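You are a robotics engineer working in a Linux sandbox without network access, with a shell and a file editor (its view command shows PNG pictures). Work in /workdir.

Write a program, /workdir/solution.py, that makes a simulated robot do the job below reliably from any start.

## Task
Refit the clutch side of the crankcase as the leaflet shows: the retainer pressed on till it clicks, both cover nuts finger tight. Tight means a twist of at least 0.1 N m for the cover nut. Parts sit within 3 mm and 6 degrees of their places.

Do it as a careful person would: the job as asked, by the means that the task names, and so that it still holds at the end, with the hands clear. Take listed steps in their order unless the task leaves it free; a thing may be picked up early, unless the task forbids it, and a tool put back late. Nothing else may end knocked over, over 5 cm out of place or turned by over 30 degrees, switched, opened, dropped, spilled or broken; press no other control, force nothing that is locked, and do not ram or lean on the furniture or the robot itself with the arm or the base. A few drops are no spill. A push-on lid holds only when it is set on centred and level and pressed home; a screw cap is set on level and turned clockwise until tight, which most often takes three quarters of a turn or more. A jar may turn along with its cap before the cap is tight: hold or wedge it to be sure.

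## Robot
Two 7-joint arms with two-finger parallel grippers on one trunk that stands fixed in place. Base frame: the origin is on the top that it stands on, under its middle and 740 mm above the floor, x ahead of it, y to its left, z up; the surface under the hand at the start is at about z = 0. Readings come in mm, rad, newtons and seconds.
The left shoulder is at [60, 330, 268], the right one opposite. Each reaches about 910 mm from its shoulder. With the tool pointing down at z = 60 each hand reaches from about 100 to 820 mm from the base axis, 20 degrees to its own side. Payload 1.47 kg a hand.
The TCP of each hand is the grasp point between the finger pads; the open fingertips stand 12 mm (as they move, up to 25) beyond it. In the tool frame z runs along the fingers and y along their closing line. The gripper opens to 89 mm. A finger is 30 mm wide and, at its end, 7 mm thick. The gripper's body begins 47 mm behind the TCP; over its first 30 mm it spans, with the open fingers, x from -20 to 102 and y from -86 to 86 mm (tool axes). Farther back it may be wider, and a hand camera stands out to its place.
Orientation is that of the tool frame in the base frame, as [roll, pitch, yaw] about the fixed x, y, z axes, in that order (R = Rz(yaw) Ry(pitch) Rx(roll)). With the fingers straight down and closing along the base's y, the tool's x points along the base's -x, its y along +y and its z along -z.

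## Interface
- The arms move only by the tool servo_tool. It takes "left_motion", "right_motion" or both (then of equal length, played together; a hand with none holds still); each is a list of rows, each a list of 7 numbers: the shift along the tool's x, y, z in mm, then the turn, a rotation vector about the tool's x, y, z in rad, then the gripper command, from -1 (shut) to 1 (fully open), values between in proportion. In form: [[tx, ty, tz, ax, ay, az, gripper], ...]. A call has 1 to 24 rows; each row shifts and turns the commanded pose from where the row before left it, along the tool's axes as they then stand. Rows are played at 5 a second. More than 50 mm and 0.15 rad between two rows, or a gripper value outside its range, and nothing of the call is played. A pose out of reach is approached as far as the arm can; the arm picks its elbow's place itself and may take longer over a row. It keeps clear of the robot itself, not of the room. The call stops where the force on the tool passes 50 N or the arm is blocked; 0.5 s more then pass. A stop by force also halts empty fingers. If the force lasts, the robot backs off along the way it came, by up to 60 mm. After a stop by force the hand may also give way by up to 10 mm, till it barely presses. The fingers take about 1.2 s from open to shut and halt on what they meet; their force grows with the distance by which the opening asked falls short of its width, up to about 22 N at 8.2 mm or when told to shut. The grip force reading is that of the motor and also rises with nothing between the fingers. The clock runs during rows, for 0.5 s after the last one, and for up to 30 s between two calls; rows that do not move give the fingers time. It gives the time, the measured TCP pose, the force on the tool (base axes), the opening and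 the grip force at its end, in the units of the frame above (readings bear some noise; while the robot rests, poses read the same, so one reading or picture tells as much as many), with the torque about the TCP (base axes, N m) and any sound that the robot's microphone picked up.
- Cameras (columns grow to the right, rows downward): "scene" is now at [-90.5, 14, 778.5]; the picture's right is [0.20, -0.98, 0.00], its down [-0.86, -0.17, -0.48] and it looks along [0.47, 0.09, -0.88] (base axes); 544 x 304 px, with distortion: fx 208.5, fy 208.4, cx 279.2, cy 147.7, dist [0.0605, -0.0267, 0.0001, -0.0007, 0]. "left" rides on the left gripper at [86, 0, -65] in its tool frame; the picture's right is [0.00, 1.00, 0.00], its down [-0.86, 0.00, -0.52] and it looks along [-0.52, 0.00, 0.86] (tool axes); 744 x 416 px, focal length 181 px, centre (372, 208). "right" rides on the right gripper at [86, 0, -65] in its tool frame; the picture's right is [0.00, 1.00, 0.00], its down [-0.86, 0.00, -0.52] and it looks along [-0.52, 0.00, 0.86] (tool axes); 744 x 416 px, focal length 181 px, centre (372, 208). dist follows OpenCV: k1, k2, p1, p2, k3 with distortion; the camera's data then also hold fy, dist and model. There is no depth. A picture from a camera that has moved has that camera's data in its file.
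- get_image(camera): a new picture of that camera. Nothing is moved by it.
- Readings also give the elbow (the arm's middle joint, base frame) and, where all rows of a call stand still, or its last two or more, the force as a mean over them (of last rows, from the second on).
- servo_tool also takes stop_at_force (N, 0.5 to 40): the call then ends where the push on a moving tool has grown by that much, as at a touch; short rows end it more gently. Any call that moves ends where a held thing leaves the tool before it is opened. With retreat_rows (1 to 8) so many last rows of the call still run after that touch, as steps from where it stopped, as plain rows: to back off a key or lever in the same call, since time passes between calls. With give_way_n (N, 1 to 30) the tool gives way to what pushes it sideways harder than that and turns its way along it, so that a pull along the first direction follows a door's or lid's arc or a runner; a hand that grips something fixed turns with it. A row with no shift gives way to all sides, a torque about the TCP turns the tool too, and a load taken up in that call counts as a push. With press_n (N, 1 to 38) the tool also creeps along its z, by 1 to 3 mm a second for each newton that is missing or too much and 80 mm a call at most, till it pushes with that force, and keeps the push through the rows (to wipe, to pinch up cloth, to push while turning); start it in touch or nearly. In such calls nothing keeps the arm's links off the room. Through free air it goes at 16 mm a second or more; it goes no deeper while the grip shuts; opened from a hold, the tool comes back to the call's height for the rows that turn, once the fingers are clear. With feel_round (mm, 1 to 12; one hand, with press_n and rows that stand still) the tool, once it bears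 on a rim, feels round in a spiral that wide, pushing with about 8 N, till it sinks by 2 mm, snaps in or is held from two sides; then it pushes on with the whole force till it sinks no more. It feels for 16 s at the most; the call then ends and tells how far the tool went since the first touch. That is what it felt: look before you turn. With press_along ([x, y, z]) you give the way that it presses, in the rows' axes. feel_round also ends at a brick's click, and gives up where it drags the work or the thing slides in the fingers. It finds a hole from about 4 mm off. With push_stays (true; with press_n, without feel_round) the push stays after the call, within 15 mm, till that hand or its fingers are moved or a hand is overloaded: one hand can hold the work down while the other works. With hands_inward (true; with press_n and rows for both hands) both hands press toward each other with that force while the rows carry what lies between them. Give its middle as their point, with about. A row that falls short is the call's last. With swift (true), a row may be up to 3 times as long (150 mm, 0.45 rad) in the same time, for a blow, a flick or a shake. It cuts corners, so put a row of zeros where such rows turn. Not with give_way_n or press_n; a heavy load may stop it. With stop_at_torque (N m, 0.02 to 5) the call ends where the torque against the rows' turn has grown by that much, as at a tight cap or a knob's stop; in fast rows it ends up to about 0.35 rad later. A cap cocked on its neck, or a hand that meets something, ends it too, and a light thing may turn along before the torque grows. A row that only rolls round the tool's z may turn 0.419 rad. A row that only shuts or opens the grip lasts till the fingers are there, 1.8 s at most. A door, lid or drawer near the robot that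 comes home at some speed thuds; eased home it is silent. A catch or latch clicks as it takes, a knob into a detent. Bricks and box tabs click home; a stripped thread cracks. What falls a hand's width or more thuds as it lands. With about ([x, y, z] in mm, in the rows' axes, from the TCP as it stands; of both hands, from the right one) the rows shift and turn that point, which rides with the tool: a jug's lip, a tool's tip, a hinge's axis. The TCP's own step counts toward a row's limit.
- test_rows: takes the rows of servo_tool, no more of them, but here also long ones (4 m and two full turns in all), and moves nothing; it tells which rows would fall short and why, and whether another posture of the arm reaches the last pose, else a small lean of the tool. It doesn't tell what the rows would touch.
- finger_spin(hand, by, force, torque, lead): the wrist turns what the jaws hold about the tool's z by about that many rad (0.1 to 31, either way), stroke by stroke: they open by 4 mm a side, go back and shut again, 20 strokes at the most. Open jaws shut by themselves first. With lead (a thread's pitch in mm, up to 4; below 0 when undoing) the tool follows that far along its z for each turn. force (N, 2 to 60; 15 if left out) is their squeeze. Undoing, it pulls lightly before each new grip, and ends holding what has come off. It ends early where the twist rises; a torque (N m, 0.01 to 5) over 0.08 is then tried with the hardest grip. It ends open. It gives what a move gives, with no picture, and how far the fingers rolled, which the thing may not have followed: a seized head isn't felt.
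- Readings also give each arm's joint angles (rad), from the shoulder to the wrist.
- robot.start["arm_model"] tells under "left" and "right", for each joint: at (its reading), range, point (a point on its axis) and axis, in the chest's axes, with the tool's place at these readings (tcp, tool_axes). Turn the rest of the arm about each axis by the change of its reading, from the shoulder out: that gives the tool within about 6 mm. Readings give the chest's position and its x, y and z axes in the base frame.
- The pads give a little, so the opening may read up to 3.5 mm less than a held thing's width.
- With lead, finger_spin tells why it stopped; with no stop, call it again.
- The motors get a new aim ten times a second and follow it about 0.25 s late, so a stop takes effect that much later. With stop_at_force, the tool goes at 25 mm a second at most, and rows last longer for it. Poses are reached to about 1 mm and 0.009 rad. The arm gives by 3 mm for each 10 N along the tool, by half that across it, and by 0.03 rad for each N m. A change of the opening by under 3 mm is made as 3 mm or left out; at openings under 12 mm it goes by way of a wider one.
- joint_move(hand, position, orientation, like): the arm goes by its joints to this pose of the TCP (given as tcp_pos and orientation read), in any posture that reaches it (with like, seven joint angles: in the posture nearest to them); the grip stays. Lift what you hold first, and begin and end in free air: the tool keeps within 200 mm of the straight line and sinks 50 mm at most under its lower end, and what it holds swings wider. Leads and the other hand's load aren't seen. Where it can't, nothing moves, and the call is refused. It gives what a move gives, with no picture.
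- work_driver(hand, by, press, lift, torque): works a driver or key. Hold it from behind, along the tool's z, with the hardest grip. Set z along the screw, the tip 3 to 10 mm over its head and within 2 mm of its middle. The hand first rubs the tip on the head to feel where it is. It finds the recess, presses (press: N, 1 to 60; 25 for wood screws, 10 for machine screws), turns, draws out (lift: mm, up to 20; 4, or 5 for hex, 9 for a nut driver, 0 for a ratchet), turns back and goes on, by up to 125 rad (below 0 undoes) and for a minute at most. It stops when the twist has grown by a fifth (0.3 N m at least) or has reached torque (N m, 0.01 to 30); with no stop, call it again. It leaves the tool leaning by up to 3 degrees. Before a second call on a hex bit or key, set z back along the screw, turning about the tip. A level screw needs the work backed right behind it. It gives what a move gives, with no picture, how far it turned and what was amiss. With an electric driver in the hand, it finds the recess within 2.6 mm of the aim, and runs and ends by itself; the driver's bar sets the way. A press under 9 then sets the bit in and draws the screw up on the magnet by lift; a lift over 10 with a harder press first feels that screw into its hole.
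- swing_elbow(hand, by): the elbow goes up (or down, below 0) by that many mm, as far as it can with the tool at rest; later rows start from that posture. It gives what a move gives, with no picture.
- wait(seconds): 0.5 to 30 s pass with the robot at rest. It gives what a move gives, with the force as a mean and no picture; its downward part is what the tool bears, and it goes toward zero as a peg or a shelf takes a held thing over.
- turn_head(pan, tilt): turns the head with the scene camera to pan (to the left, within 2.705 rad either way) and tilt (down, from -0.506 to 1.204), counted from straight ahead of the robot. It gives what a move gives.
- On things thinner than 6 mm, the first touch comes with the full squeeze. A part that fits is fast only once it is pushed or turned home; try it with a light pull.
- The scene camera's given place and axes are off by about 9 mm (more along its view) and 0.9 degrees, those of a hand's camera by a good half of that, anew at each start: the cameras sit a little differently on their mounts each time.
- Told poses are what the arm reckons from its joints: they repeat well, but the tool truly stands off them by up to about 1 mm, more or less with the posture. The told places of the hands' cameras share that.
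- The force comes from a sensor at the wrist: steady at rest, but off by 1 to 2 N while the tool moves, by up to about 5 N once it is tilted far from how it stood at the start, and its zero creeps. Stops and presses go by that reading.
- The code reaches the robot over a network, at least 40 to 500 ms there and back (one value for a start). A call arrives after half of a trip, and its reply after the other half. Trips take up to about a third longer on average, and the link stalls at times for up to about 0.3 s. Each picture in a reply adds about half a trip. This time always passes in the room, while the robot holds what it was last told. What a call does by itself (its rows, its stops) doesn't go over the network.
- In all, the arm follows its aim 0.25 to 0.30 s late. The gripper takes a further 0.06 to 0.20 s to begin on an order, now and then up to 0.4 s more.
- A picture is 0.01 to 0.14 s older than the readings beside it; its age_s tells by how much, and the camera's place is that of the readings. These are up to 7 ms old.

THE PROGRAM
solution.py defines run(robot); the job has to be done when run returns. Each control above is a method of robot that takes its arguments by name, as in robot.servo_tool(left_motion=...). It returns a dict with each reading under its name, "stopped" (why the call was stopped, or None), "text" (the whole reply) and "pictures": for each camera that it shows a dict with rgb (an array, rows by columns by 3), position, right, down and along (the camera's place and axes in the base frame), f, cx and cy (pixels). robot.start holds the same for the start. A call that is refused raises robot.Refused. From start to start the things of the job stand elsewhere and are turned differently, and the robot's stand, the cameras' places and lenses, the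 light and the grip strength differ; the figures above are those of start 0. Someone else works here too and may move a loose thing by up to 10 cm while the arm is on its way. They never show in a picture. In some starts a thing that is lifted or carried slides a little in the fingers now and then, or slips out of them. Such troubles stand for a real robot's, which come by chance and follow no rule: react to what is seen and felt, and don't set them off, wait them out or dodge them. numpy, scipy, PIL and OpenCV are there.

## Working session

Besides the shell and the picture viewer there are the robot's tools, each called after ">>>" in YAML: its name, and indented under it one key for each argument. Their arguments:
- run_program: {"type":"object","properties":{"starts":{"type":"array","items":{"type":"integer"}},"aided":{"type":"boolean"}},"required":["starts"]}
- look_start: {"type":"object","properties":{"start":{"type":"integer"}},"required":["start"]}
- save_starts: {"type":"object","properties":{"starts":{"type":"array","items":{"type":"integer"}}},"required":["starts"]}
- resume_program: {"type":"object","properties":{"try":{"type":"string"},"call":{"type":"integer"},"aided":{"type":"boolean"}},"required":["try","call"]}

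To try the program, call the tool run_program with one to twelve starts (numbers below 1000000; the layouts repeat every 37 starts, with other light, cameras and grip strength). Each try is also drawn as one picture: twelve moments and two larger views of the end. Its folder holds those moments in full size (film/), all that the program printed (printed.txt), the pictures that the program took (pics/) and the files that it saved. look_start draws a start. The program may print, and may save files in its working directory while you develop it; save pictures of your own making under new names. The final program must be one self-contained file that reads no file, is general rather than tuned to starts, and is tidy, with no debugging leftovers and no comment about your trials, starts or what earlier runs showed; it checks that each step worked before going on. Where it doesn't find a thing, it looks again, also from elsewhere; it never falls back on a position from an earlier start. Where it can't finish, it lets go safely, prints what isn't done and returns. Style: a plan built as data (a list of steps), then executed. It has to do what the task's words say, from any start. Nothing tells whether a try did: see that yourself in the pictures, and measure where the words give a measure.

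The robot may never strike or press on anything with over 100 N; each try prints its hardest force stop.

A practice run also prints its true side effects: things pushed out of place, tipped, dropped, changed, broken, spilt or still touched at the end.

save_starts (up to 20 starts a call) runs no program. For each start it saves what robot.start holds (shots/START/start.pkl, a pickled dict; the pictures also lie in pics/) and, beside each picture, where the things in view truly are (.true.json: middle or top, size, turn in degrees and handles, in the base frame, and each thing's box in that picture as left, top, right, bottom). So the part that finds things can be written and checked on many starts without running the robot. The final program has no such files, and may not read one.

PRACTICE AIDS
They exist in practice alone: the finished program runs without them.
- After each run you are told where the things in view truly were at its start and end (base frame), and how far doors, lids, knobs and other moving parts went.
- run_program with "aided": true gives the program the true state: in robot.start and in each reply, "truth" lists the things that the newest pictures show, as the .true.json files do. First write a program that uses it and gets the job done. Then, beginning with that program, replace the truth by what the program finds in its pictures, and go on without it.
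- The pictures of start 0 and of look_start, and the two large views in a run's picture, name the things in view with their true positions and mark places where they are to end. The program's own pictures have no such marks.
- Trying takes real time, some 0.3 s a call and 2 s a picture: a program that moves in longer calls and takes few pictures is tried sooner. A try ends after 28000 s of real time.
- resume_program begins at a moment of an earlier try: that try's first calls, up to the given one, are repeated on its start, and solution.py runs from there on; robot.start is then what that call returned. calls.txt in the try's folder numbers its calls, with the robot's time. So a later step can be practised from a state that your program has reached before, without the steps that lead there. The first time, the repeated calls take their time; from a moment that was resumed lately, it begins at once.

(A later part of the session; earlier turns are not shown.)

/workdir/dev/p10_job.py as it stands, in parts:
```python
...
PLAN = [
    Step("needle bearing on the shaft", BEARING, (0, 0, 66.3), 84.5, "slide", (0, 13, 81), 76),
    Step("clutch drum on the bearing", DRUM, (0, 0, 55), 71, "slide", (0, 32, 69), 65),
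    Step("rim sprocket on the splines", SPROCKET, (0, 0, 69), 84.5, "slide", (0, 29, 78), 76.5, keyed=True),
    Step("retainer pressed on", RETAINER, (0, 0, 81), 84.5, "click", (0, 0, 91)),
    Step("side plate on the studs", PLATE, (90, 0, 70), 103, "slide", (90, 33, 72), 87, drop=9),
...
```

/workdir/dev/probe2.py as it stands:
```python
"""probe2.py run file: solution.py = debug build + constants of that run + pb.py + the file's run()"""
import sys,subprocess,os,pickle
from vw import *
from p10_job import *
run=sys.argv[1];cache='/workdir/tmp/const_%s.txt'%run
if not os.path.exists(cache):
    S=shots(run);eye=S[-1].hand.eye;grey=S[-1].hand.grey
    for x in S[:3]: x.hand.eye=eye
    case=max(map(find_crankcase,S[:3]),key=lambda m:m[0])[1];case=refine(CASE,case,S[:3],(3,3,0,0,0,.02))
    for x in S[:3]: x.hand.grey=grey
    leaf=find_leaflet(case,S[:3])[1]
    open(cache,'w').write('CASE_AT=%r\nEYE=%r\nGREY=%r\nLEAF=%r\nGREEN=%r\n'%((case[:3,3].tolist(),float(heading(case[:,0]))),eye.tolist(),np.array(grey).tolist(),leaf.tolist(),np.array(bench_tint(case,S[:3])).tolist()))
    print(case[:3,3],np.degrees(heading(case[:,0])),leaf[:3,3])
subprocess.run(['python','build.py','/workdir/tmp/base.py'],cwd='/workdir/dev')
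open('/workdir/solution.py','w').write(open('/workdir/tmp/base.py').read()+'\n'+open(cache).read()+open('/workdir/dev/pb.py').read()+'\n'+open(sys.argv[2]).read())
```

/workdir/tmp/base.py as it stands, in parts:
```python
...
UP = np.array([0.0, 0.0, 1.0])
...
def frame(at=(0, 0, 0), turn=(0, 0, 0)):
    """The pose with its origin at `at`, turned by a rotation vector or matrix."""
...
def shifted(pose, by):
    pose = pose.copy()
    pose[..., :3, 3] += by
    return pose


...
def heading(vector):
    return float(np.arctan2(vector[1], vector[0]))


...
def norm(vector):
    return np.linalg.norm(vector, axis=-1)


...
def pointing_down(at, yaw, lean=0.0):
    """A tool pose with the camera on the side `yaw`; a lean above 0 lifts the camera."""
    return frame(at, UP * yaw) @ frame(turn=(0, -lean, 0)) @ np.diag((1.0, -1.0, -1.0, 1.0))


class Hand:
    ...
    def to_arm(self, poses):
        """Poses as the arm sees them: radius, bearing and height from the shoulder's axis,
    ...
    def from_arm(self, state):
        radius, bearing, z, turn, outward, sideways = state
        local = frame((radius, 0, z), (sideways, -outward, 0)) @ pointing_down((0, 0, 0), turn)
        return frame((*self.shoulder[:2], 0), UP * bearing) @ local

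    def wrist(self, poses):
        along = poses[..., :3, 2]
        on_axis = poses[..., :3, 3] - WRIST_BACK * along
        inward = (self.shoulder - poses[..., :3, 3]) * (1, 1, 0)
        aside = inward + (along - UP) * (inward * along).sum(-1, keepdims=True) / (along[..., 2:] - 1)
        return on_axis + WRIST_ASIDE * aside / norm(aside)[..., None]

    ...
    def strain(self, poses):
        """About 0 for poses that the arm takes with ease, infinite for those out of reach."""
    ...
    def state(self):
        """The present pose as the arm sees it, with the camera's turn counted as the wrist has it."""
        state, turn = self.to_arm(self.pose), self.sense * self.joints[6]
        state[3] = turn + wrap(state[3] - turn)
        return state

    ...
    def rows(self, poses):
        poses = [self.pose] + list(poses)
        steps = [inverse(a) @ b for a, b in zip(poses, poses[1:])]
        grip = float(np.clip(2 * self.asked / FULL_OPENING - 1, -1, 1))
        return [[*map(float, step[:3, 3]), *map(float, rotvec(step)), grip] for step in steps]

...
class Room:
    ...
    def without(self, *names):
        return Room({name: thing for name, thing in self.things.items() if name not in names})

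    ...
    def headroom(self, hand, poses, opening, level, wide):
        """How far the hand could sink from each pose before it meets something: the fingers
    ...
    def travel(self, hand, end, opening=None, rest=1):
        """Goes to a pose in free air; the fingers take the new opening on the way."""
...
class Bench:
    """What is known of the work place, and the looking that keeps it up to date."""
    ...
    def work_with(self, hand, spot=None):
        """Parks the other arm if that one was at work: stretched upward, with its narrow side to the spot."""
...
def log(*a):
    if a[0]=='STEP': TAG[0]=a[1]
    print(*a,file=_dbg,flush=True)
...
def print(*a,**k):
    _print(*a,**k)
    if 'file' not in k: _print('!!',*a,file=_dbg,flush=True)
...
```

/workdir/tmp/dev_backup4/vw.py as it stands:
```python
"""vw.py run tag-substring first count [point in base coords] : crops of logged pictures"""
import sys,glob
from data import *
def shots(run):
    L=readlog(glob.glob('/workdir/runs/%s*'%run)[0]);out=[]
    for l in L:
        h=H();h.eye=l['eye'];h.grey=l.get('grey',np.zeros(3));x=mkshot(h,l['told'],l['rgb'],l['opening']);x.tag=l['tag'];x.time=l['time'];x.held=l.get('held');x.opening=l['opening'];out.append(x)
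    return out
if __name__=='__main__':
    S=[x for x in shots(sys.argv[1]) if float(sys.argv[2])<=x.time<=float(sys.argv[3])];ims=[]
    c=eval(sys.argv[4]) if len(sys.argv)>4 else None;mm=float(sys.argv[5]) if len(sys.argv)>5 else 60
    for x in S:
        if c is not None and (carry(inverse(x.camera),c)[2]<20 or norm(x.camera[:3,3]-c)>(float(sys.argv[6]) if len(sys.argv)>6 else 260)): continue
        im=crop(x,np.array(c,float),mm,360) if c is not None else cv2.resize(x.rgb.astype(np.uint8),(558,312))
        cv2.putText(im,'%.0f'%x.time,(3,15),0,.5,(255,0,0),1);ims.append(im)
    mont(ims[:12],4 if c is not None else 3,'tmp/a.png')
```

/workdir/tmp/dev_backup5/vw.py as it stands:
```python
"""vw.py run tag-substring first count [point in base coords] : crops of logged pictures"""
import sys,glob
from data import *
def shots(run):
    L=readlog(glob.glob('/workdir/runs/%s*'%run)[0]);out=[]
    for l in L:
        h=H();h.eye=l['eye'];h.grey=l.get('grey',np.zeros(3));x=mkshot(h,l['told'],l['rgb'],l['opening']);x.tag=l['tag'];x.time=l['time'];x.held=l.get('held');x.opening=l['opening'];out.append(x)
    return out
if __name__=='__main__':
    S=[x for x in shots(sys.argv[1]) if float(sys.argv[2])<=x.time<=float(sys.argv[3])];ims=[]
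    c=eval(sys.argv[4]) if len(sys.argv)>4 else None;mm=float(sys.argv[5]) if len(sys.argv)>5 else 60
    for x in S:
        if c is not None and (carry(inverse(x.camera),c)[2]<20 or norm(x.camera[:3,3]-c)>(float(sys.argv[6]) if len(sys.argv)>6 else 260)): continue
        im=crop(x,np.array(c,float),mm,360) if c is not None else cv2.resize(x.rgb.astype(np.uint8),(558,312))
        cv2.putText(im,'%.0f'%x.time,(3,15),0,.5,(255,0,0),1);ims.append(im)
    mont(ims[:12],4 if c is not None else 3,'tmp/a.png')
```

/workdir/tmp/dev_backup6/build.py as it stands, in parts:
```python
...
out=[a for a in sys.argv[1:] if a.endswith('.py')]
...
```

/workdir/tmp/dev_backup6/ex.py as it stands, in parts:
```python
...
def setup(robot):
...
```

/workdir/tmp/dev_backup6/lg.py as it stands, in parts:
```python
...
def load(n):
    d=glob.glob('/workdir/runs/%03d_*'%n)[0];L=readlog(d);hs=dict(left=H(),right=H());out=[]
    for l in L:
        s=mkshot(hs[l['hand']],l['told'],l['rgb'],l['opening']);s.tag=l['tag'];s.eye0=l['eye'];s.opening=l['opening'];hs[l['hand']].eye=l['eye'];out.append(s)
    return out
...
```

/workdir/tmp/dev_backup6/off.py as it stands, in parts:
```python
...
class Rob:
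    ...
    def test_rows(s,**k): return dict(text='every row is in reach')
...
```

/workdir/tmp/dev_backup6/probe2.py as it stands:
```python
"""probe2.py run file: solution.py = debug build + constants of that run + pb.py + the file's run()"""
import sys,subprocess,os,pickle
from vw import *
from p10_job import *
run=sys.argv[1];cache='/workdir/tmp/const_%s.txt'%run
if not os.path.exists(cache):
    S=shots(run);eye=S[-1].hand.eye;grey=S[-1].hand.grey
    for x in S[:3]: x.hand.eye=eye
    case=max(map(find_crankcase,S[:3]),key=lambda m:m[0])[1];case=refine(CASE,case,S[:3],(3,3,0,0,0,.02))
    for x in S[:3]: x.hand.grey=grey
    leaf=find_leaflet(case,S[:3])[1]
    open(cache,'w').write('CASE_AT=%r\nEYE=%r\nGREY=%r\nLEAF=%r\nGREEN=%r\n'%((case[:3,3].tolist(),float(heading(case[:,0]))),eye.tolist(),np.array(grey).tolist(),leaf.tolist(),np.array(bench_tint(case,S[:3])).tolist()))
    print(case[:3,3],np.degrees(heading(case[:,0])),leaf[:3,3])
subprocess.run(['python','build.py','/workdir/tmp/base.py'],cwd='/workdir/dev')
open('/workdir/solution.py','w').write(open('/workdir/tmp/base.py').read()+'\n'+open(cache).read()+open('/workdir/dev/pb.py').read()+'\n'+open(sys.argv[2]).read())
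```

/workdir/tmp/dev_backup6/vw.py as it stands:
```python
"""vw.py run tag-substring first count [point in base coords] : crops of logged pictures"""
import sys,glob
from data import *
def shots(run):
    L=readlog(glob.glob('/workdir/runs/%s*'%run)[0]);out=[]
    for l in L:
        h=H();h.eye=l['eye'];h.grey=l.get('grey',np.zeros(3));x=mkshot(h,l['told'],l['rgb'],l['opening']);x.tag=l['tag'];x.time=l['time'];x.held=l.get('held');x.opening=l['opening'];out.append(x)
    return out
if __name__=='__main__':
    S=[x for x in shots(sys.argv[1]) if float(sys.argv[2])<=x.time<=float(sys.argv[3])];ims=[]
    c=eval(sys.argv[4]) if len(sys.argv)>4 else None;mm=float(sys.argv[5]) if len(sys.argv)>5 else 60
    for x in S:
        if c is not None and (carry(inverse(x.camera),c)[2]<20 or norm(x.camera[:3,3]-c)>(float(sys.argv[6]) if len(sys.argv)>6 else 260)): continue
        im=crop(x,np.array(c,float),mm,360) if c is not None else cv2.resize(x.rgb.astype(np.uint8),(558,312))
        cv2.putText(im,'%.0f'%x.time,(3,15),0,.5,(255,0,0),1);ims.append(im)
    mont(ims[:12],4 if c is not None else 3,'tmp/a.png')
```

```bash
cd /workdir/dev; grep -v "shove?\|raise\|comb\|grip?" ../runs/051_start219/debug.txt | cut -c1-260 | sed -n 44,75p;  echo ...; grep -v "shove?\|raise\|comb\|grip?\|test_rows\|bad posture\|no route" ../runs/051_start219/debug.txt | cut -c1-190 | sed -n '62,$p' | head -120
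```

```text
  inspect rim sprocket 0.52 0.52 [-265.8  135.1   -0.3] tilt 0.0 yaw 101.7
  inspect rim sprocket 0.6 0.6 [-265.7  135.1   -0.2] tilt 0.0 yaw 101.5
  again [ 0.   -0.06  0.  ] 0.63
  shut 34.8 [0.59 0.55 0.87] [0.5 0.1 0.3]
  again [-0.13  0.34  0.  ] 0.4
  held [-0.55 -0.05 27.06]
  hover slid [-0.19  0.02  0.  ] [-0.    0.    0.53] 0.5 case [0.05 0.12 0.  ] 0.7 open 34.8
  lowered [-0.3  0.6 68.3] tilt 0.1 yaw 59.8 False
  check [-0.  1. 69.] tilt 0.0 yaw -0.2 0.59 proud -0.8 29.1
STEP retainer pressed on 299
  inspect retainer 0.61 0.65 [ 15.4 -71.    5.2] tilt 35.3 yaw 100.0
  test_rows [125.19  -0.53 182.25   1.61   0.01  -0.3 ] [ 1.27 -0.49  0.24  3.01 -0.25  1.12  2.69] left hand would fall short: row 7, 8, 9, 10, 11 (row 7: the arm would meet the robot's body; short by 11.0 mm and 0.105 rad; no clear posture reaches the last p
  test_rows [125.17  -0.18 181.14   1.6    0.01  -0.3 ] [ 1.27 -0.49  0.24  3.01 -0.25  1.12  2.69] left hand would fall short: row 7, 8, 9, 10, 11, 12, 13, 14 (row 7: the arm would meet the robot's body; short by 5.0 mm and 0.035 rad; no clear posture reaches
  inspect retainer 0.62 0.61 [ 15.6 -71.    7. ] tilt 38.3 yaw 93.8
  test_rows [630.04   1.39  34.22  -1.42   0.01  -0.07] [ 0.77 -0.27  0.06  1.02  0.02  2.38 -2.3 ] right hand would fall short: row 20, 21, 22, 23, 24 (row 20: the arm would meet the other arm; short by 44.0 mm and 0.0 rad; no clear posture reaches the last p
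  test_rows [630.03   1.39  35.22  -1.42   0.01  -0.07] [ 0.77 -0.27  0.06  1.02  0.02  2.38 -2.3 ] right hand would fall short: row 20, 21, 22, 23, 24 (row 20: the arm would meet the other arm; short by 43.0 mm and 0.0 rad; no clear posture reaches the last p
  test_rows [629.84   1.39  37.49  -1.43  -0.01   0.08] [ 0.77 -0.27  0.06  1.02  0.02  2.38 -2.3 ] right hand would fall short: row 22, 23, 24 (row 22: the arm would meet the other arm; short by 25.0 mm and 0.0 rad; no clear posture reaches the last pose from
  test_rows [632.55   1.39  38.26  -1.23  -0.18   0.04] [ 0.77 -0.27  0.06  1.02  0.02  2.38 -2.3 ] right hand would fall short: row 13, 14, 15, 16, 17, 18, 19, 20, 21, 22, 23, 24 (row 13: the arm would meet the other arm; short by 18.0 mm and 0.087 rad; no cl
  test_rows [718.27   1.41  33.74   0.16   0.    -0.  ] [ 0.77 -0.27  0.06  1.02  0.02  2.38 -2.3 ] right hand would fall short: row 18, 19, 20, 21, 22, 23, 24 (row 18: the arm would meet the other arm; short by 26.0 mm and 0.0 rad; no clear posture reaches th
  test_rows [510.7    1.45  40.86   2.04   0.18   0.09] [ 0.77 -0.27  0.06  1.02  0.02  2.38 -2.3 ] right hand would fall short: row 18, 19, 20, 21, 22, 23, 24 (row 18: the arm would meet the other arm; short by 19.0 mm and 0.017 rad; another posture of the ar
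  test_rows [508.08   1.44  42.45   2.22  -0.12   0.16] [ 0.77 -0.27  0.06  1.02  0.02  2.38 -2.3 ] right hand would fall short: row 13, 14, 15, 16, 17, 18, 19, 20, 21, 22, 23, 24 (row 13: the arm would meet the other arm; short by 11.0 mm and 0.017 rad; anoth
  test_rows [508.08   1.44  42.45  -0.92  -0.12   0.16] [ 0.77 -0.27  0.06  1.02  0.02  2.38 -2.3 ] right hand would fall short: row 13, 14, 15, 16, 17, 18, 19, 20, 21, 22, 23, 24 (row 13: the arm would meet the other arm; short by 12.0 mm and 0.052 rad; anoth
  test_rows [549.37   1.43  40.86   2.06   0.18   0.09] [ 0.77 -0.27  0.06  1.02  0.02  2.38 -2.3 ] right hand would fall short: row 18, 19, 20, 21, 22, 23, 24 (row 18: the arm would meet the other arm; short by 19.0 mm and 0.017 rad; another posture of the ar
  test_rows [546.81   1.42  42.45   2.24  -0.12   0.16] [ 0.77 -0.27  0.06  1.02  0.02  2.38 -2.3 ] right hand would fall short: row 13, 14, 15, 16, 17, 18, 19, 20, 21, 22, 23, 24 (row 13: the arm would meet the other arm; short by 11.0 mm and 0.017 rad; no cl
  test_rows [745.66   1.42  40.86  -1.07   0.18   0.1 ] [ 0.77 -0.27  0.06  1.02  0.02  2.38 -2.3 ] right hand would fall short: row 22, 23, 24 (row 22: the arm would meet the robot's body; short by 26.0 mm and 0.0 rad; no clear posture reaches the last pose f
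  test_rows [749.5    1.42  40.86  -1.42   0.2    0.03] [ 0.77 -0.27  0.06  1.02  0.02  2.38 -2.3 ] right hand would fall short: row 19, 20, 21, 22, 23, 24 (row 19: the arm would meet the other arm; short by 17.0 mm and 0.0 rad; no clear posture reaches the la
  test_rows [537.03   1.52  42.45  -1.7    0.03   0.2 ] [ 0.77 -0.27  0.06  1.02  0.02  2.38 -2.3 ] right hand would fall short: row 24 (row 24: the arm would meet the robot's body; short by 105.0 mm and 0.0 rad; no clear posture reaches the last pose from her
  test_rows [530.56   1.52  43.21   1.75   0.35   0.27] [ 0.77 -0.27  0.06  1.02  0.02  2.38 -2.3 ] right hand would fall short: row 19, 20, 21, 22, 23, 24 (row 19: the arm would meet the other arm; short by 34.0 mm and 0.0 rad; another posture of the arm reac
  test_rows [583.35   1.41  40.86   2.08   0.17   0.1 ] [ 0.77 -0.27  0.06  1.02  0.02  2.38 -2.3 ] right hand would fall short: row 18, 19, 20, 21, 22, 23, 24 (row 18: the arm would meet the other arm; short by 19.0 mm and 0.017 rad; no clear posture reaches 
  test_rows [580.83   1.41  42.45   2.26  -0.13   0.15] [ 0.77 -0.27  0.06  1.02  0.02  2.38 -2.3 ] right hand would fall short: row 13, 14, 15, 16, 17, 18, 19, 20, 21, 22, 23, 24 (row 13: the arm would meet the other arm; short by 11.0 mm and 0.017 rad; no cl
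  test_rows [583.35   1.41  40.86  -1.06   0.17   0.1 ] [ 0.77 -0.27  0.06  1.02  0.02  2.38 -2.3 ] right hand would fall short: row 22, 23, 24 (row 22: the arm would meet the robot's body; short by 26.0 mm and 0.0 rad; no clear posture reaches the last pose f
  test_rows [588.32   1.44  43.21   1.84   0.33   0.3 ] [ 0.77 -0.27  0.06  1.02  0.02  2.38 -2.3 ] right hand would fall short: row 19, 20, 21, 22, 23, 24 (row 19: the arm would meet the other arm; short by 34.0 mm and 0.0 rad; no clear posture reaches the la
...
STEP retainer pressed on 596
  inspect retainer 0.61 0.65 [ 15.  -71.    5.7] tilt 33.1 yaw 85.9
  inspect retainer 0.62 0.6 [ 15.5 -71.2   7.5] tilt 37.9 yaw 94.2
!! retainer pressed on: no grip on it is in reach
  unwound [ 0.1  -0.17  0.02  1.55  0.01  1.76 -0.  ]
STEP retainer pressed on 758
  inspect retainer 0.63 0.67 [ 16.  -71.1   8.3] tilt 39.4 yaw 88.4
  inspect retainer 0.62 0.6 [ 15.5 -71.2   7.4] tilt 38.4 yaw 92.7
!! retainer pressed on: no grip on it is in reach
  unwound [ 0.16 -0.16 -0.03  1.54 -0.01  1.77  0.01]
STEP retainer pressed on 921
  inspect retainer 0.64 0.68 [ 15.5 -71.2   7.2] tilt 35.7 yaw 91.1
  inspect retainer 0.64 0.6 [ 15.5 -71.2   7. ] tilt 35.8 yaw 90.6
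!! retainer pressed on: no grip on it is in reach
  unwound [ 0.14 -0.17 -0.01  1.55 -0.    1.76  0.01]
STEP retainer pressed on 1073
  inspect retainer 0.61 0.65 [ 15.2 -71.2   6.5] tilt 36.0 yaw 93.0
  inspect retainer 0.63 0.61 [ 15.4 -71.5   7.4] tilt 35.4 yaw 83.5
  shut 15.9 [-0.24  0.71  0.44] [-1.1 -1.   1.3]
  held [14.42  0.   30.69]
!! retainer pressed on: it slipped out of the fingers
  unwound [ 1.29 -0.17 -0.02  1.55 -0.    1.76  0.01]
STEP retainer pressed on 1130
  inspect retainer 0.62 0.66 [ 14.7 -71.6   7.7] tilt 38.0 yaw 94.2
  inspect retainer 0.63 0.6 [ 14.2 -72.    6.9] tilt 34.9 yaw 93.8
  shove drags [ 20.9 -84.   40.1] tilt 157.1 yaw 110.1 [ 31.89 -31.75   0.  ]
  press 4 {'stop_at_force': 15} [  44.8 -107.8   29.9] tilt 156.9 yaw 110.0 None []
  inspect retainer 0.0 0.0 [  55.  -100.5    9. ] tilt 0.0 yaw 90.1
  inspect retainer 0.64 0.68 [ 14.3 -73.2   6.8] tilt 31.7 yaw 92.3
  inspect retainer 0.63 0.58 [ 14.  -73.2   6.2] tilt 30.9 yaw 95.4
  shove drags [ 20.8 -84.9  39. ] tilt 157.1 yaw 110.1 [ 17.71 -17.64   0.  ]
  press 4 {'stop_at_force': 15} [  38.5 -103.3   26.7] tilt 157.0 yaw 110.2 None []
  inspect retainer 0.35 0.39 [ 20.5 -79.3  12. ] tilt 35.4 yaw 83.6
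  inspect retainer 0.18 0.05 [ 21.1 -80.1  13.4] tilt 31.6 yaw 90.4
  inspect retainer 0.64 0.68 [ 14.8 -73.9   5.3] tilt 31.6 yaw 95.1
  inspect retainer 0.55 0.44 [ 14.  -74.4   4.6] tilt 22.6 yaw 83.1
  shove drags [ 21.  -85.4  38. ] tilt 157.1 yaw -69.9 [ 17.71 -17.64   0.  ]
  press 4 {'stop_at_force': 15} [  38.4 -103.1   32.9] tilt 157.3 yaw -69.8 None []
  inspect retainer 0.32 0.36 [ 21.9 -81.2  10.1] tilt 23.0 yaw 90.2
  inspect retainer 0.22 0.09 [ 22.5 -80.5  12.5] tilt 32.1 yaw 93.3
  inspect retainer 0.65 0.69 [ 17.1 -76.7   6.9] tilt 25.3 yaw 90.7
  inspect retainer 0.56 0.39 [ 16.4 -76.3   4.8] tilt 23.4 yaw 89.9
  shove drags [ 21.4 -87.1  40.5] tilt 154.5 yaw -79.9 [ 73.97 -30.46   0.  ]
  press 4 {'stop_at_force': 15} [  94.1 -116.9   26.6] tilt 154.5 yaw -79.8 None []
  inspect retainer 0.0 0.0 [ 89.  -99.7   9. ] tilt 0.0 yaw 90.1
  inspect retainer 0.66 0.7 [ 19.1 -77.8   9.2] tilt 28.1 yaw 95.4
  inspect retainer 0.7 0.7 [ 17.9 -76.9   4.9] tilt 25.6 yaw 92.4
  shove pushes [ -9.9 -81.   39.3] tilt 163.8 yaw 80.1 [25.    0.05  0.  ]
  press 4 {'stop_at_force': 15} [ 13.3 -81.7  34.1] tilt 163.7 yaw 80.1 None []
  inspect retainer 0.67 0.67 [ 28.3 -83.1   6. ] tilt 0.0 yaw 101.3
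  inspect retainer 0.26 -0.03 [ 31.3 -83.6  13.5] tilt 0.0 yaw 96.1
  inspect retainer 0.65 0.65 [ 25.9 -81.9  -0.1] tilt 0.0 yaw 99.2
  inspect retainer 0.63 0.54 [ 25.9 -82.   -0.1] tilt 0.0 yaw 98.5
!! retainer pressed on: the arm could not get there
STEP retainer pressed on 1742
  inspect retainer 0.7 0.7 [ 26.1 -82.1  -0.3] tilt 0.0 yaw 95.1
  inspect retainer 0.65 0.5 [ 26.1 -82.1  -0. ] tilt 0.0 yaw 98.4
  shove drags [ 32.4 -90.1  37.6] tilt 154.5 yaw -69.9 [ 85.03 -84.68   0.  ]
  press 4 {'stop_at_force': 15} [ 116.  -172.8   34.8] tilt 154.0 yaw -69.6 None []
  inspect retainer 0.7 0.7 [ 106.7 -161.3    0.9] tilt 0.0 yaw 90.1
  inspect retainer 0.69 0.54 [ 106.6 -161.2    0.5] tilt 0.0 yaw 90.5
  again [-0.21  0.05  0.  ] 0.51
  shut 16.4 [0.13 0.37 0.01] [1.  0.3 0.4]
  again [ 0.46 -1.07  0.  ] 0.34
  held [13.55  0.08 27.39]
  set down [ 79.9 131.8   0.4] tilt 0.2 yaw 165.2 stopped in row 12 (left hand): the force on the tool changed by as much as was asked; the commanded pose now lies on the row's line, as far 
  inspect retainer 0.72 0.72 [ 80.  130.2   0.1] tilt 0.0 yaw 91.1
  inspect retainer 0.63 0.47 [ 80.  130.3  -0.2] tilt 0.0 yaw 87.9
  again [ 0.14 -0.01  0.  ] 0.73
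  shut 16.8 [-0.44  0.06 -0.47] [1.  0.2 0. ]
  again [-0.13  0.32  0.  ] 0.49
  held [ 0.08 -0.01 28.04]
  hover slid [-0.12  0.03 -0.  ] [0. 0. 0.] 0.53 case [-0.39  0.09  0.  ] 0.68 open 16.8
  lowered [ 0.1 -0.3 84.5] tilt 0.1 yaw 104.8 True
  press 16 {} [-0.2 -0.4 80.3] tilt 0.2 yaw 104.8 None ['heard: snap']
  check [-0.1  0.  81. ] tilt 0.0 yaw 0.0 0.66 proud -0.9 0.0
STEP side plate on the studs 1925
  inspect side plate 0.77 0.77 [ 264.7 -104.1   22.2] tilt 0.4 yaw 7.6
  inspect side plate 0.81 0.85 [ 264.3 -104.    21.3] tilt 1.4 yaw 7.6
  again [ 0.04 -0.19  0.  ] 0.86
  shut 50.8 [ 0.29 -0.56  0.38] [1.5 0.1 0.5]
  again [-0.35 -0.03  0.  ] 0.82
  held [-0.56  0.08 20.21]
  hover slid [-4.81 -0.04  0.02] [ 2.74 -0.74 -0.04] 0.64 case [ 0.12 -0.26  0.  ] 0.62 open 49.6
  lowered [90.   0.2 73.6] tilt 0.1 yaw -0.4 True
  check [89.8  0.7 70. ] tilt 0.0 yaw -0.8 0.53 proud -0.5 32.5
STEP cover on the studs 1979
  inspect cover 0.73 0.73 [400.6 218.8   1.3] tilt 0.4 yaw -158.6
  inspect cover 0.79 0.73 [400.8 218.8   1. ] tilt 0.3 yaw -158.6
  again [-0.21  0.15  0.  ] 0.69
  shut 50.4 [-0.47 -0.04  0.07] [ 1.2  0.3 -0.2]
  again [-0.19 -0.11  0.  ] 0.69
  held [-0.35 -0.25 47.61]
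  hover slid [-0.03  0.02  0.13] [ 0.05 -0.14 -0.03] 0.66 case [-0.01  0.04  0.  ] 0.56 open 50.4
  lowered [ 0.1  0.3 72.7] tilt 0.1 yaw 0.1 True
  check [ 0.2  0.3 72. ] tilt 0.0 yaw 0.2 0.66 proud -0.3 23.6
STEP first cover nut tight 2040
  inspect cover nut 0.4 0.51 [  78.9 -191.5   -5.8] tilt 0.0 yaw 130.0
  inspect cover nut 0.51 0.47 [  79.2 -190.9   -0.7] tilt 0.0 yaw 130.4
  again [-0.01  0.23  0.  ] 0.45
  shut 13.2 [-0.11 -0.97  0.49] [1.3 0.2 0.7]
  again [0.56 1.45 0.  ] 0.31
  held [10.63 -0.24 30.94]
  set down [ 53.2 132.    0.6] tilt 0.2 yaw -120.6 stopped in row 13 (left hand): the force on the tool changed by as much as was asked; the commanded pose now lies on the row's line, as far
  inspect cover nut 0.69 0.69 [ 53.5 137.2   0.6] tilt 0.0 yaw 120.6
  inspect cover nut 0.64 0.53 [ 53.5 136.4  -0.7] tilt 0.0 yaw 119.2
  again [0.04 0.13 0.  ] 0.68
  shut 13.2 [ 0.55 -0.12 -0.33] [1.4 0.3 0.4]
  again [-0.54 -0.04  0.  ] 0.63
  held [-0.81 -0.02 27.72]
  hover slid [ 0.01 -0.03  0.  ] [ 0.   0.  -0.4] 0.42 case [-0.07  0.02  0.  ] 0.59 open 13.2
  lowered [ 69.8  -0.2 101.8] tilt 0.0 yaw 105.0 True
  spin {'torque': 0.15} [ 69.5  -0.2 125.1] tilt 179.5 yaw -155.3 None ['fingers rolled: 19.722'] 21.2 -3.063
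  spin {'torque': 0.15} [ 70.6  -0.2 122.1] tilt 179.0 yaw -155.8 None ['fingers rolled: 15.708'] 21.2 -3.06
  spin {'torque': 0.15} [ 70.   -0.1 121.8] tilt 179.0 yaw -59.3 the twist at the wrist rose to the torque asked for ['fingers rolled: 2.199'] 21.2 -1.702
  spin {'torque': 0.125} [ 69.9   0.2 121.6] tilt 179.1 yaw -61.4 the twist at the wrist rose to the torque asked for ['fingers rolled: 0.017'] 21.2 -1.737
  check [70.2 -0.1 95. ] tilt 0.0 yaw 29.6 0.62 proud -0.1 8.4
STEP second cover nut tight 2289
  inspect cover nut 0.3 0.3 [142.4 289.7   2.5] tilt 0.0 yaw 94.1
  inspect cover nut 0.16 0.27 [131.5 285.7  13.2] tilt 83.0 yaw 98.4
```

```bash
cd /workdir/dev; export OMP_NUM_THREADS=1; cat ../tmp/calreg.txt | cut -c1-150; awk '$2>295 && $2<345' ../runs/051_start219/calls.txt | head -40 | awk '{printf "%s %s %s | ", $1,$2,$4} END {print ""}'; cat t_34.py
```

```text
38 0.66 [0.74, 0.73, 0.69] [536.4 460.5   0. ] -135.13 [-0.   3.  -2.3  0.1  0.2  0.1] diff 0.00 3.7s
40 0.75 [0.69, 0.67, 0.64] [252.6 404.3   0. ] -89.96 [ 0.5  0.7 -8.6  0.3 -0.2  0.2] diff 0.01 2.8s
42 0.66 [0.74, 0.72, 0.71] [465.7 390.1   0. ] -135.54 [-1.5  2.8  0.2 -0.2  0.1  0.1] diff 0.00 3.6s
44 0.69 [0.72, 0.7, 0.7] [465.1 389.3   0. ] -135.38 [ 1.  -5.8  0.   0.  -0.  -0.1] diff 0.00 2.0s
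156 297.4 servo_tool | 157 299.0 servo_tool | 158 299.2 test_rows | 159 304.4 servo_tool | 160 305.8 swing_elbow | 161 305.9 get_image | 162 306.7 test_rows | 163 306.8 test_rows | 164 306.9 test_rows | 165 312.4 servo_tool | 166 316.1 servo_tool | 167 317.4 swing_elbow | 168 317.5 get_image | 169 326.6 servo_tool | 170 328.7 servo_tool | 171 329.3 test_rows | 172 329.7 test_rows | 173 330.2 test_rows | 174 330.3 test_rows | 175 337.3 test_rows | 
from off import *
exec(open('../tmp/const_032_start182.txt').read())
exec(open('pb.py').read())
class R2(Rob):
    def wait(s,**k): return {}
r=R2(34);b,f=setup(r,3);step=PLAN[3]
print('axis in case',carry(inverse(b.case),b.worker.shoulder),carry(inverse(b.case),b.helper.shoulder))
pose=b.case@frame((16,-71.6,7.5),(np.radians(34),0,0))
b.lay(step,pose)
b.hand=b.helper;h=b.helper
import p5_room
for rad in (60,50,40):
    b.room.put('left',Shape(1).rod(68,0,30,flanks=False).rod(rad,30,900,flanks=False),frame(b.worker.shoulder*(1,1,0)))
    b.room.put('right',ARM_FOOT,frame(b.helper.shoulder*(1,1,0)))
    room=b.room.without(step)
    grips,widths,spares,costs=grips_on(RETAINER,pose);tools=pose@grips
    st=h.strain(tools);ok=np.isfinite(st)
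    fg=np.full(len(tools),-99.);bg=fg.copy();ag=fg.copy()
    for w in np.unique(widths):
        s=(widths==w)&ok
        fg[s]=np.min([room.gap(carry_all(tools[s],finger_points(o)),0) for o in (w+2,w+7)],0)
        bg[s]=room.gap(carry_all(tools[s],body_points(w+7)),1)-2
        ag[s]=room.headroom(h,tools[s],w+7,0,1)
    print(rad,len(tools),ok.sum(),(fg>1.2).sum(),(bg>1.2).sum(),((fg>1.2)&(bg>1.2)).sum(),(ag>1.2).sum())
    m=np.minimum(fg,bg)
    for k in unlike(tools,-m,6): print('   ',b.say(tools[k]),'w',widths[k],'fing %.1f body %.1f all %.1f cost %.1f'%(fg[k],bg[k],ag[k],costs[k]),inverse(grips[k])[:3,3],(inverse(b.case)@tools[k])[:3,2])
```

```bash
cd /workdir/dev; export OMP_NUM_THREADS=1; cat > ../tmp/pr8.py <<'E'
def run(robot):
    b, f = setup(robot, 3); h = b.helper; b.hand = h; b.work_with(h); h.asked = 30
    spot = np.array([179., 290, 0])
    b.room.travel(h, pointing_down((300, 220, 200), heading(spot - h.shoulder) - 1.0), 30)
    log(h.joints, b.worker.joints)
    rng = np.random.default_rng(0); out = []
    for k in range(500):
        yaw = heading(spot - h.shoulder) + rng.uniform(-2.6, 2.6)
        way = rng.uniform(0, 6.28); lean = rng.uniform(0, 0.9)
        turn = frame(turn=lean * np.array([np.cos(way), np.sin(way), 0])) @ pointing_down((0, 0, 0), yaw)
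        tool = shifted(turn, spot + (rng.uniform(-10, 40), rng.uniform(-60, 40), 34))
        if not np.isfinite(h.strain(tool[None])[0]) or b.room.without('case','leaflet',*PLAN).headroom(h, tool[None], 30, 0, 1)[0] < -2: continue
        mid = h.from_arm(np.r_[h.state()[:3], h.to_arm(tool)[3] * 0.5 + h.state()[3] * 0.5, 0, 0])
        way = [mid, shifted(tool, (60, -40, 100)), shifted(tool, 35 * UP), tool]
        try: t = robot.test_rows(right_motion=h.rows(way))["text"]
        except robot.Refused as e: t = 'refused ' + str(e)
        out.append((tool, t))
    pickle.dump(out, open('reach.pkl', 'wb')); print(len(out))
E
python probe2.py 051_start219 ../tmp/pr8.py
```

```text
2138 lines
[254.19 304.78   0.07] -90.12593083864246 [484.77 353.8    1.26]
```

>>> resume_program:
  try: "051_start219"
  call: 170

```text
start 219: the program crashed; ended at 337 s after 3 calls; force stops 0; side effects: none; picture: runs/053_start219/film.png
truly, at the start (base frame, mm): needle bearing middle [259.0, 421.0, 7.0], turned 144.0 degrees; clutch drum middle [308.0, 501.0, 19.0], turned 44.0 degrees; rim sprocket middle [389.0, 570.0, 4.0], turned -109.0 degrees; steel side plate middle [149.0, 40.0, 23.0], turned -82.0 degrees; sprocket cover middle [457.0, -63.0, 18.0], turned 111.0 degrees; push-on retainer middle [179.0, 290.0, 11.0], turned 106.0 degrees; cover nut middle [208.0, 157.0, 14.0], turned 23.0 degrees; clutch leaflet middle [576.0, 379.0, 133.0], turned -75.0 degrees; square parts board middle [218.0, 552.0, 8.0], turned -107.0 degrees; narrow parts board middle [155.0, -4.0, 11.0], turned -82.0 degrees
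truly, at the end (base frame, mm): needle bearing middle [253.0, 305.0, 74.0], turned 36.0 degrees; clutch drum middle [254.0, 305.0, 68.0], turned 30.0 degrees; rim sprocket middle [254.0, 305.0, 73.0], turned -151.0 degrees; steel side plate middle [149.0, 40.0, 23.0], turned -82.0 degrees; sprocket cover middle [457.0, -63.0, 18.0], turned 111.0 degrees; push-on retainer middle [179.0, 290.0, 11.0], turned 106.0 degrees; cover nut middle [208.0, 157.0, 14.0], turned 23.0 degrees; narrow parts board middle [155.0, -4.0, 11.0], turned -82.0 degrees; clutch leaflet middle [576.0, 379.0, 133.0], turned -75.0 degrees; square parts board middle [217.0, 552.0, 8.0], turned -107.0 degrees
Traceback (most recent call last):
  File "solution.py", line 2179, in run
    log(h.joints, b.worker.joints)
    ~~~^^^^^^^^^^^^^^^^^^^^^^^^^^^
  File "solution.py", line 2122, in log
    if a[0]=='STEP': TAG[0]=a[1]
       ^^^^^^^^^^^^
ValueError: The truth value of an array with more than one element is ambiguous. Use a.any() or a.all()
```

```bash
cd /workdir/dev; export OMP_NUM_THREADS=1; sed -i 's/log(h.joints, b.worker.joints)/log("j", h.joints, b.worker.joints)/' ../tmp/pr8.py; python probe2.py 051_start219 ../tmp/pr8.py
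```

```text
2138 lines
```

>>> resume_program:
  try: "051_start219"
  call: 170

```text
start 219: the program ran to its end; ended at 364 s after 209 calls; force stops 0; side effects: none; picture: runs/054_start219/film.png
truly, at the start (base frame, mm): needle bearing middle [259.0, 421.0, 7.0], turned 144.0 degrees; clutch drum middle [308.0, 501.0, 19.0], turned 44.0 degrees; rim sprocket middle [389.0, 570.0, 4.0], turned -109.0 degrees; steel side plate middle [149.0, 40.0, 23.0], turned -82.0 degrees; sprocket cover middle [457.0, -63.0, 18.0], turned 111.0 degrees; push-on retainer middle [179.0, 290.0, 11.0], turned 106.0 degrees; cover nut middle [208.0, 157.0, 14.0], turned 23.0 degrees; clutch leaflet middle [576.0, 379.0, 133.0], turned -75.0 degrees; square parts board middle [218.0, 552.0, 8.0], turned -107.0 degrees; narrow parts board middle [155.0, -4.0, 11.0], turned -82.0 degrees
truly, at the end (base frame, mm): needle bearing middle [253.0, 305.0, 74.0], turned 36.0 degrees; clutch drum middle [254.0, 305.0, 68.0], turned 30.0 degrees; rim sprocket middle [254.0, 305.0, 73.0], turned -151.0 degrees; steel side plate middle [149.0, 40.0, 23.0], turned -82.0 degrees; sprocket cover middle [457.0, -63.0, 18.0], turned 111.0 degrees; push-on retainer middle [179.0, 290.0, 11.0], turned 106.0 degrees; narrow parts board middle [155.0, -4.0, 11.0], turned -82.0 degrees; clutch leaflet middle [576.0, 379.0, 133.0], turned -75.0 degrees; square parts board middle [217.0, 552.0, 8.0], turned -107.0 degrees
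206
```

```bash
cd /workdir/dev; export OMP_NUM_THREADS=1; cat ../runs/054_start219/debug.txt | cut -c1-200; cat > ../tmp/rc.py <<'E'
import sys,re; sys.path.insert(0,'/workdir/dev')
from off import *
r=Rob(34);b=Bench(r);L,R=b.hands
out=pickle.load(open('/workdir/runs/054_start219/reach.pkl','rb'));rows=[]
for tool,t in out:
    ok='every row is in reach' in t
    m=re.search(r'row ([\d, ]+) \(row \d+: (.*?); short by ([\d.]+) mm and ([\d.]+) rad',t)
    w=R.wrist(tool[None])[0];ax=tool[:3,3]-247*tool[:3,2]
    rows.append((norm((w-L.shoulder)[:2]),norm((ax-L.shoulder)[:2]),w[2],norm((tool[:3,3]-L.shoulder)[:2]),R.to_arm(tool)[3],'OK' if ok else (m.group(1)+' '+m.group(2)[-12:]+' '+m.group(3) if m else t[:80])))
rows.sort(key=lambda r:r[1])
for r in rows[:110]: print('%4.0f ax %4.0f z %4.0f tcp %4.0f turn %5.2f %s'%r)
print([r for r in rows[110:] if r[-1]!='OK'])
E
python ../tmp/rc.py | cut -c1-600
```

```text
j [ 0.79  0.51  0.48  1.49 -0.24  1.2   0.93] [ 0.23 -0.26  0.04  1.01  0.02  2.39 -0.03]
!! 206
 143 ax  114 z  286 tcp  152 turn -0.87 OK
 176 ax  116 z  265 tcp  154 turn -1.11 3, 4 he other arm 3.0
 149 ax  116 z  278 tcp  182 turn -1.37 OK
 165 ax  117 z  282 tcp  162 turn -1.65 OK
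 142 ax  118 z  289 tcp  163 turn -0.07 OK
 138 ax  119 z  285 tcp  160 turn  2.57 OK
 145 ax  121 z  274 tcp  128 turn -0.34 3, 4 robot's body 12.0
 139 ax  123 z  282 tcp  141 turn  0.88 OK
 146 ax  124 z  282 tcp  134 turn  0.76 OK
 147 ax  124 z  282 tcp  147 turn -1.38 OK
 178 ax  125 z  232 tcp  157 turn -0.50 OK
 165 ax  126 z  279 tcp  144 turn -1.64 OK
 169 ax  127 z  281 tcp  136 turn  0.22 OK
 175 ax  127 z  259 tcp  149 turn -1.19 OK
 166 ax  127 z  281 tcp  175 turn -1.83 OK
 184 ax  128 z  271 tcp  139 turn -0.06 4 robot's body 20.0
 169 ax  128 z  278 tcp  140 turn  0.40 OK
 131 ax  131 z  286 tcp  119 turn  0.36 3, 4 robot's body 26.0
 186 ax  132 z  267 tcp  177 turn -0.91 OK
 122 ax  134 z  289 tcp  145 turn -2.25 OK
 184 ax  134 z  274 tcp  129 turn -1.56 OK
 160 ax  134 z  274 tcp  124 turn  0.07 3, 4 robot's body 18.0
 186 ax  135 z  250 tcp  149 turn -0.62 OK
 158 ax  136 z  275 tcp  146 turn -0.37 OK
 163 ax  137 z  276 tcp  137 turn  0.55 OK
 151 ax  137 z  292 tcp  143 turn -1.01 OK
 195 ax  137 z  263 tcp  136 turn -1.34 OK
 148 ax  138 z  292 tcp  152 turn -1.02 OK
 158 ax  138 z  291 tcp  149 turn -0.63 OK
 128 ax  139 z  292 tcp  124 turn  0.10 3, 4 robot's body 20.0
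 201 ax  139 z  257 tcp  167 turn -1.83 OK
 184 ax  139 z  282 tcp  142 turn -1.52 OK
 175 ax  139 z  280 tcp  138 turn  2.04 OK
 175 ax  139 z  250 tcp  151 turn -2.49 OK
 174 ax  140 z  275 tcp  152 turn  2.19 OK
 171 ax  140 z  282 tcp  143 turn -2.25 OK
 137 ax  140 z  284 tcp  153 turn -2.49 OK
 153 ax  141 z  289 tcp  136 turn -1.05 OK
 125 ax  141 z  290 tcp  147 turn -1.31 OK
 140 ax  141 z  288 tcp  149 turn  2.38 OK
 186 ax  142 z  279 tcp  141 turn -1.17 OK
 184 ax  143 z  264 tcp  143 turn -1.54 OK
 182 ax  143 z  270 tcp  148 turn -1.72 OK
 183 ax  145 z  287 tcp  164 turn -0.39 OK
 157 ax  145 z  289 tcp  147 turn -1.73 OK
 195 ax  146 z  281 tcp  148 turn -2.34 OK
 151 ax  146 z  281 tcp  147 turn -0.21 OK
 169 ax  147 z  287 tcp  143 turn  2.26 OK
 164 ax  147 z  289 tcp  158 turn  0.74 OK
 171 ax  147 z  287 tcp  181 turn -2.43 OK
 204 ax  149 z  237 tcp  134 turn -1.12 OK
 172 ax  150 z  279 tcp  130 turn -2.38 OK
 163 ax  150 z  286 tcp  136 turn -0.39 4 robot's body 18.0
 153 ax  151 z  291 tcp  161 turn  0.11 OK
 204 ax  152 z  268 tcp  159 turn -1.28 OK
 192 ax  153 z  274 tcp  169 turn  2.60 OK
 179 ax  153 z  269 tcp  123 turn -1.26 OK
 190 ax  153 z  278 tcp  147 turn -2.15 OK
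 217 ax  154 z  241 tcp  164 turn -2.04 OK
 182 ax  155 z  288 tcp  179 turn -2.13 OK
 156 ax  155 z  288 tcp  144 turn  0.91 OK
 166 ax  157 z  285 tcp  145 turn  2.51 OK
 206 ax  158 z  236 tcp  120 turn -0.42 3, 4 robot's body 18.0
 197 ax  158 z  275 tcp  160 turn -1.59 OK
 154 ax  159 z  291 tcp  126 turn -0.27 3, 4 robot's body 11.0
 201 ax  161 z  232 tcp  123 turn -0.62 4 robot's body 7.0
 176 ax  161 z  278 tcp  136 turn  0.57 OK
 165 ax  161 z  281 tcp  150 turn -1.06 OK
 173 ax  162 z  289 tcp  137 turn -0.68 OK
 154 ax  162 z  289 tcp  115 turn -2.52 4 robot's body 19.0
 204 ax  163 z  280 tcp  146 turn -2.32 OK
 207 ax  164 z  242 tcp  162 turn -0.57 OK
 221 ax  165 z  246 tcp  180 turn  1.74 OK
 192 ax  165 z  276 tcp  142 turn -0.53 OK
 177 ax  166 z  287 tcp  153 turn  1.02 3, 4 robot's body 5.0
 192 ax  166 z  285 tcp  159 turn -2.50 OK
 209 ax  167 z  280 tcp  157 turn -0.74 OK
 207 ax  168 z  264 tcp  140 turn  0.29 OK
 199 ax  169 z  282 tcp  170 turn -1.18 OK
 214 ax  169 z  252 tcp  140 turn -2.47 OK
 185 ax  170 z  283 tcp  164 turn  0.95 OK
 185 ax  170 z  283 tcp  160 turn  2.06 OK
 207 ax  171 z  276 tcp  166 turn  0.87 OK
 191 ax  171 z  283 tcp  153 turn -2.32 OK
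 177 ax  172 z  288 tcp  165 turn -1.12 OK
 189 ax  172 z  287 tcp  151 turn -1.53 OK
 210 ax  172 z  275 tcp  163 turn  2.45 OK
 223 ax  172 z  265 tcp  171 turn -0.94 OK
 193 ax  174 z  262 tcp  112 turn  0.92 3, 4 robot's body 8.0
 205 ax  174 z  284 tcp  172 turn -1.62 OK
 206 ax  175 z  280 tcp  155 turn -0.46 OK
 230 ax  175 z  245 tcp  148 turn -0.62 OK
 216 ax  176 z  277 tcp  158 turn -0.52 OK
 169 ax  176 z  291 tcp  154 turn  0.44 OK
 226 ax  177 z  233 tcp  165 turn  0.73 OK
 227 ax  178 z  246 tcp  129 turn  2.15 OK
 175 ax  178 z  290 tcp  151 turn -0.21 OK
 181 ax  178 z  292 tcp  167 turn  0.21 OK
 204 ax  178 z  285 tcp  179 turn -1.84 OK
 181 ax  179 z  287 tcp  153 turn  0.21 OK
 219 ax  180 z  276 tcp  178 turn  0.14 OK
 196 ax  181 z  278 tcp  161 turn  2.22 OK
 213 ax  182 z  265 tcp  163 turn  1.94 OK
 221 ax  183 z  275 tcp  182 turn -0.39 OK
 216 ax  183 z  253 tcp  121 turn -0.62 4 robot's body 4.0
 217 ax  184 z  282 tcp  186 turn  0.80 OK
 210 ax  184 z  251 tcp  137 turn  0.22 4 robot's body 10.0
 198 ax  186 z  274 tcp  115 turn -0.01 3, 4 robot's body 12.0
 219 ax  186 z  279 tcp  174 turn  0.41 OK
 224 ax  187 z  257 tcp  127 turn -0.95 OK
[(np.float64(250.17367217504008), np.float64(213.37702322337103), np.float64(251.1466499704098), np.float64(146.791406259021), np.float64(1.204885433599653), "3, 4 robot's body 5.0"), (np.float64(254.82537303685564), np.float64(217.777925406661), np.float64(217.68440747300818), np.float64(112.57402472788922), np.float64(-2.17433582227887), "3, 4 robot's body 5.0"), (np.float64(255.65410411993787), np.float64(245.9291076164151), np.float64(244.37567304866926), np.float64(114.54475445680825), np.float64(2.0141995529578516), "3, 4 robot's body 3.0"), (np.float64(267.97460614755374), np.float64(26
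```

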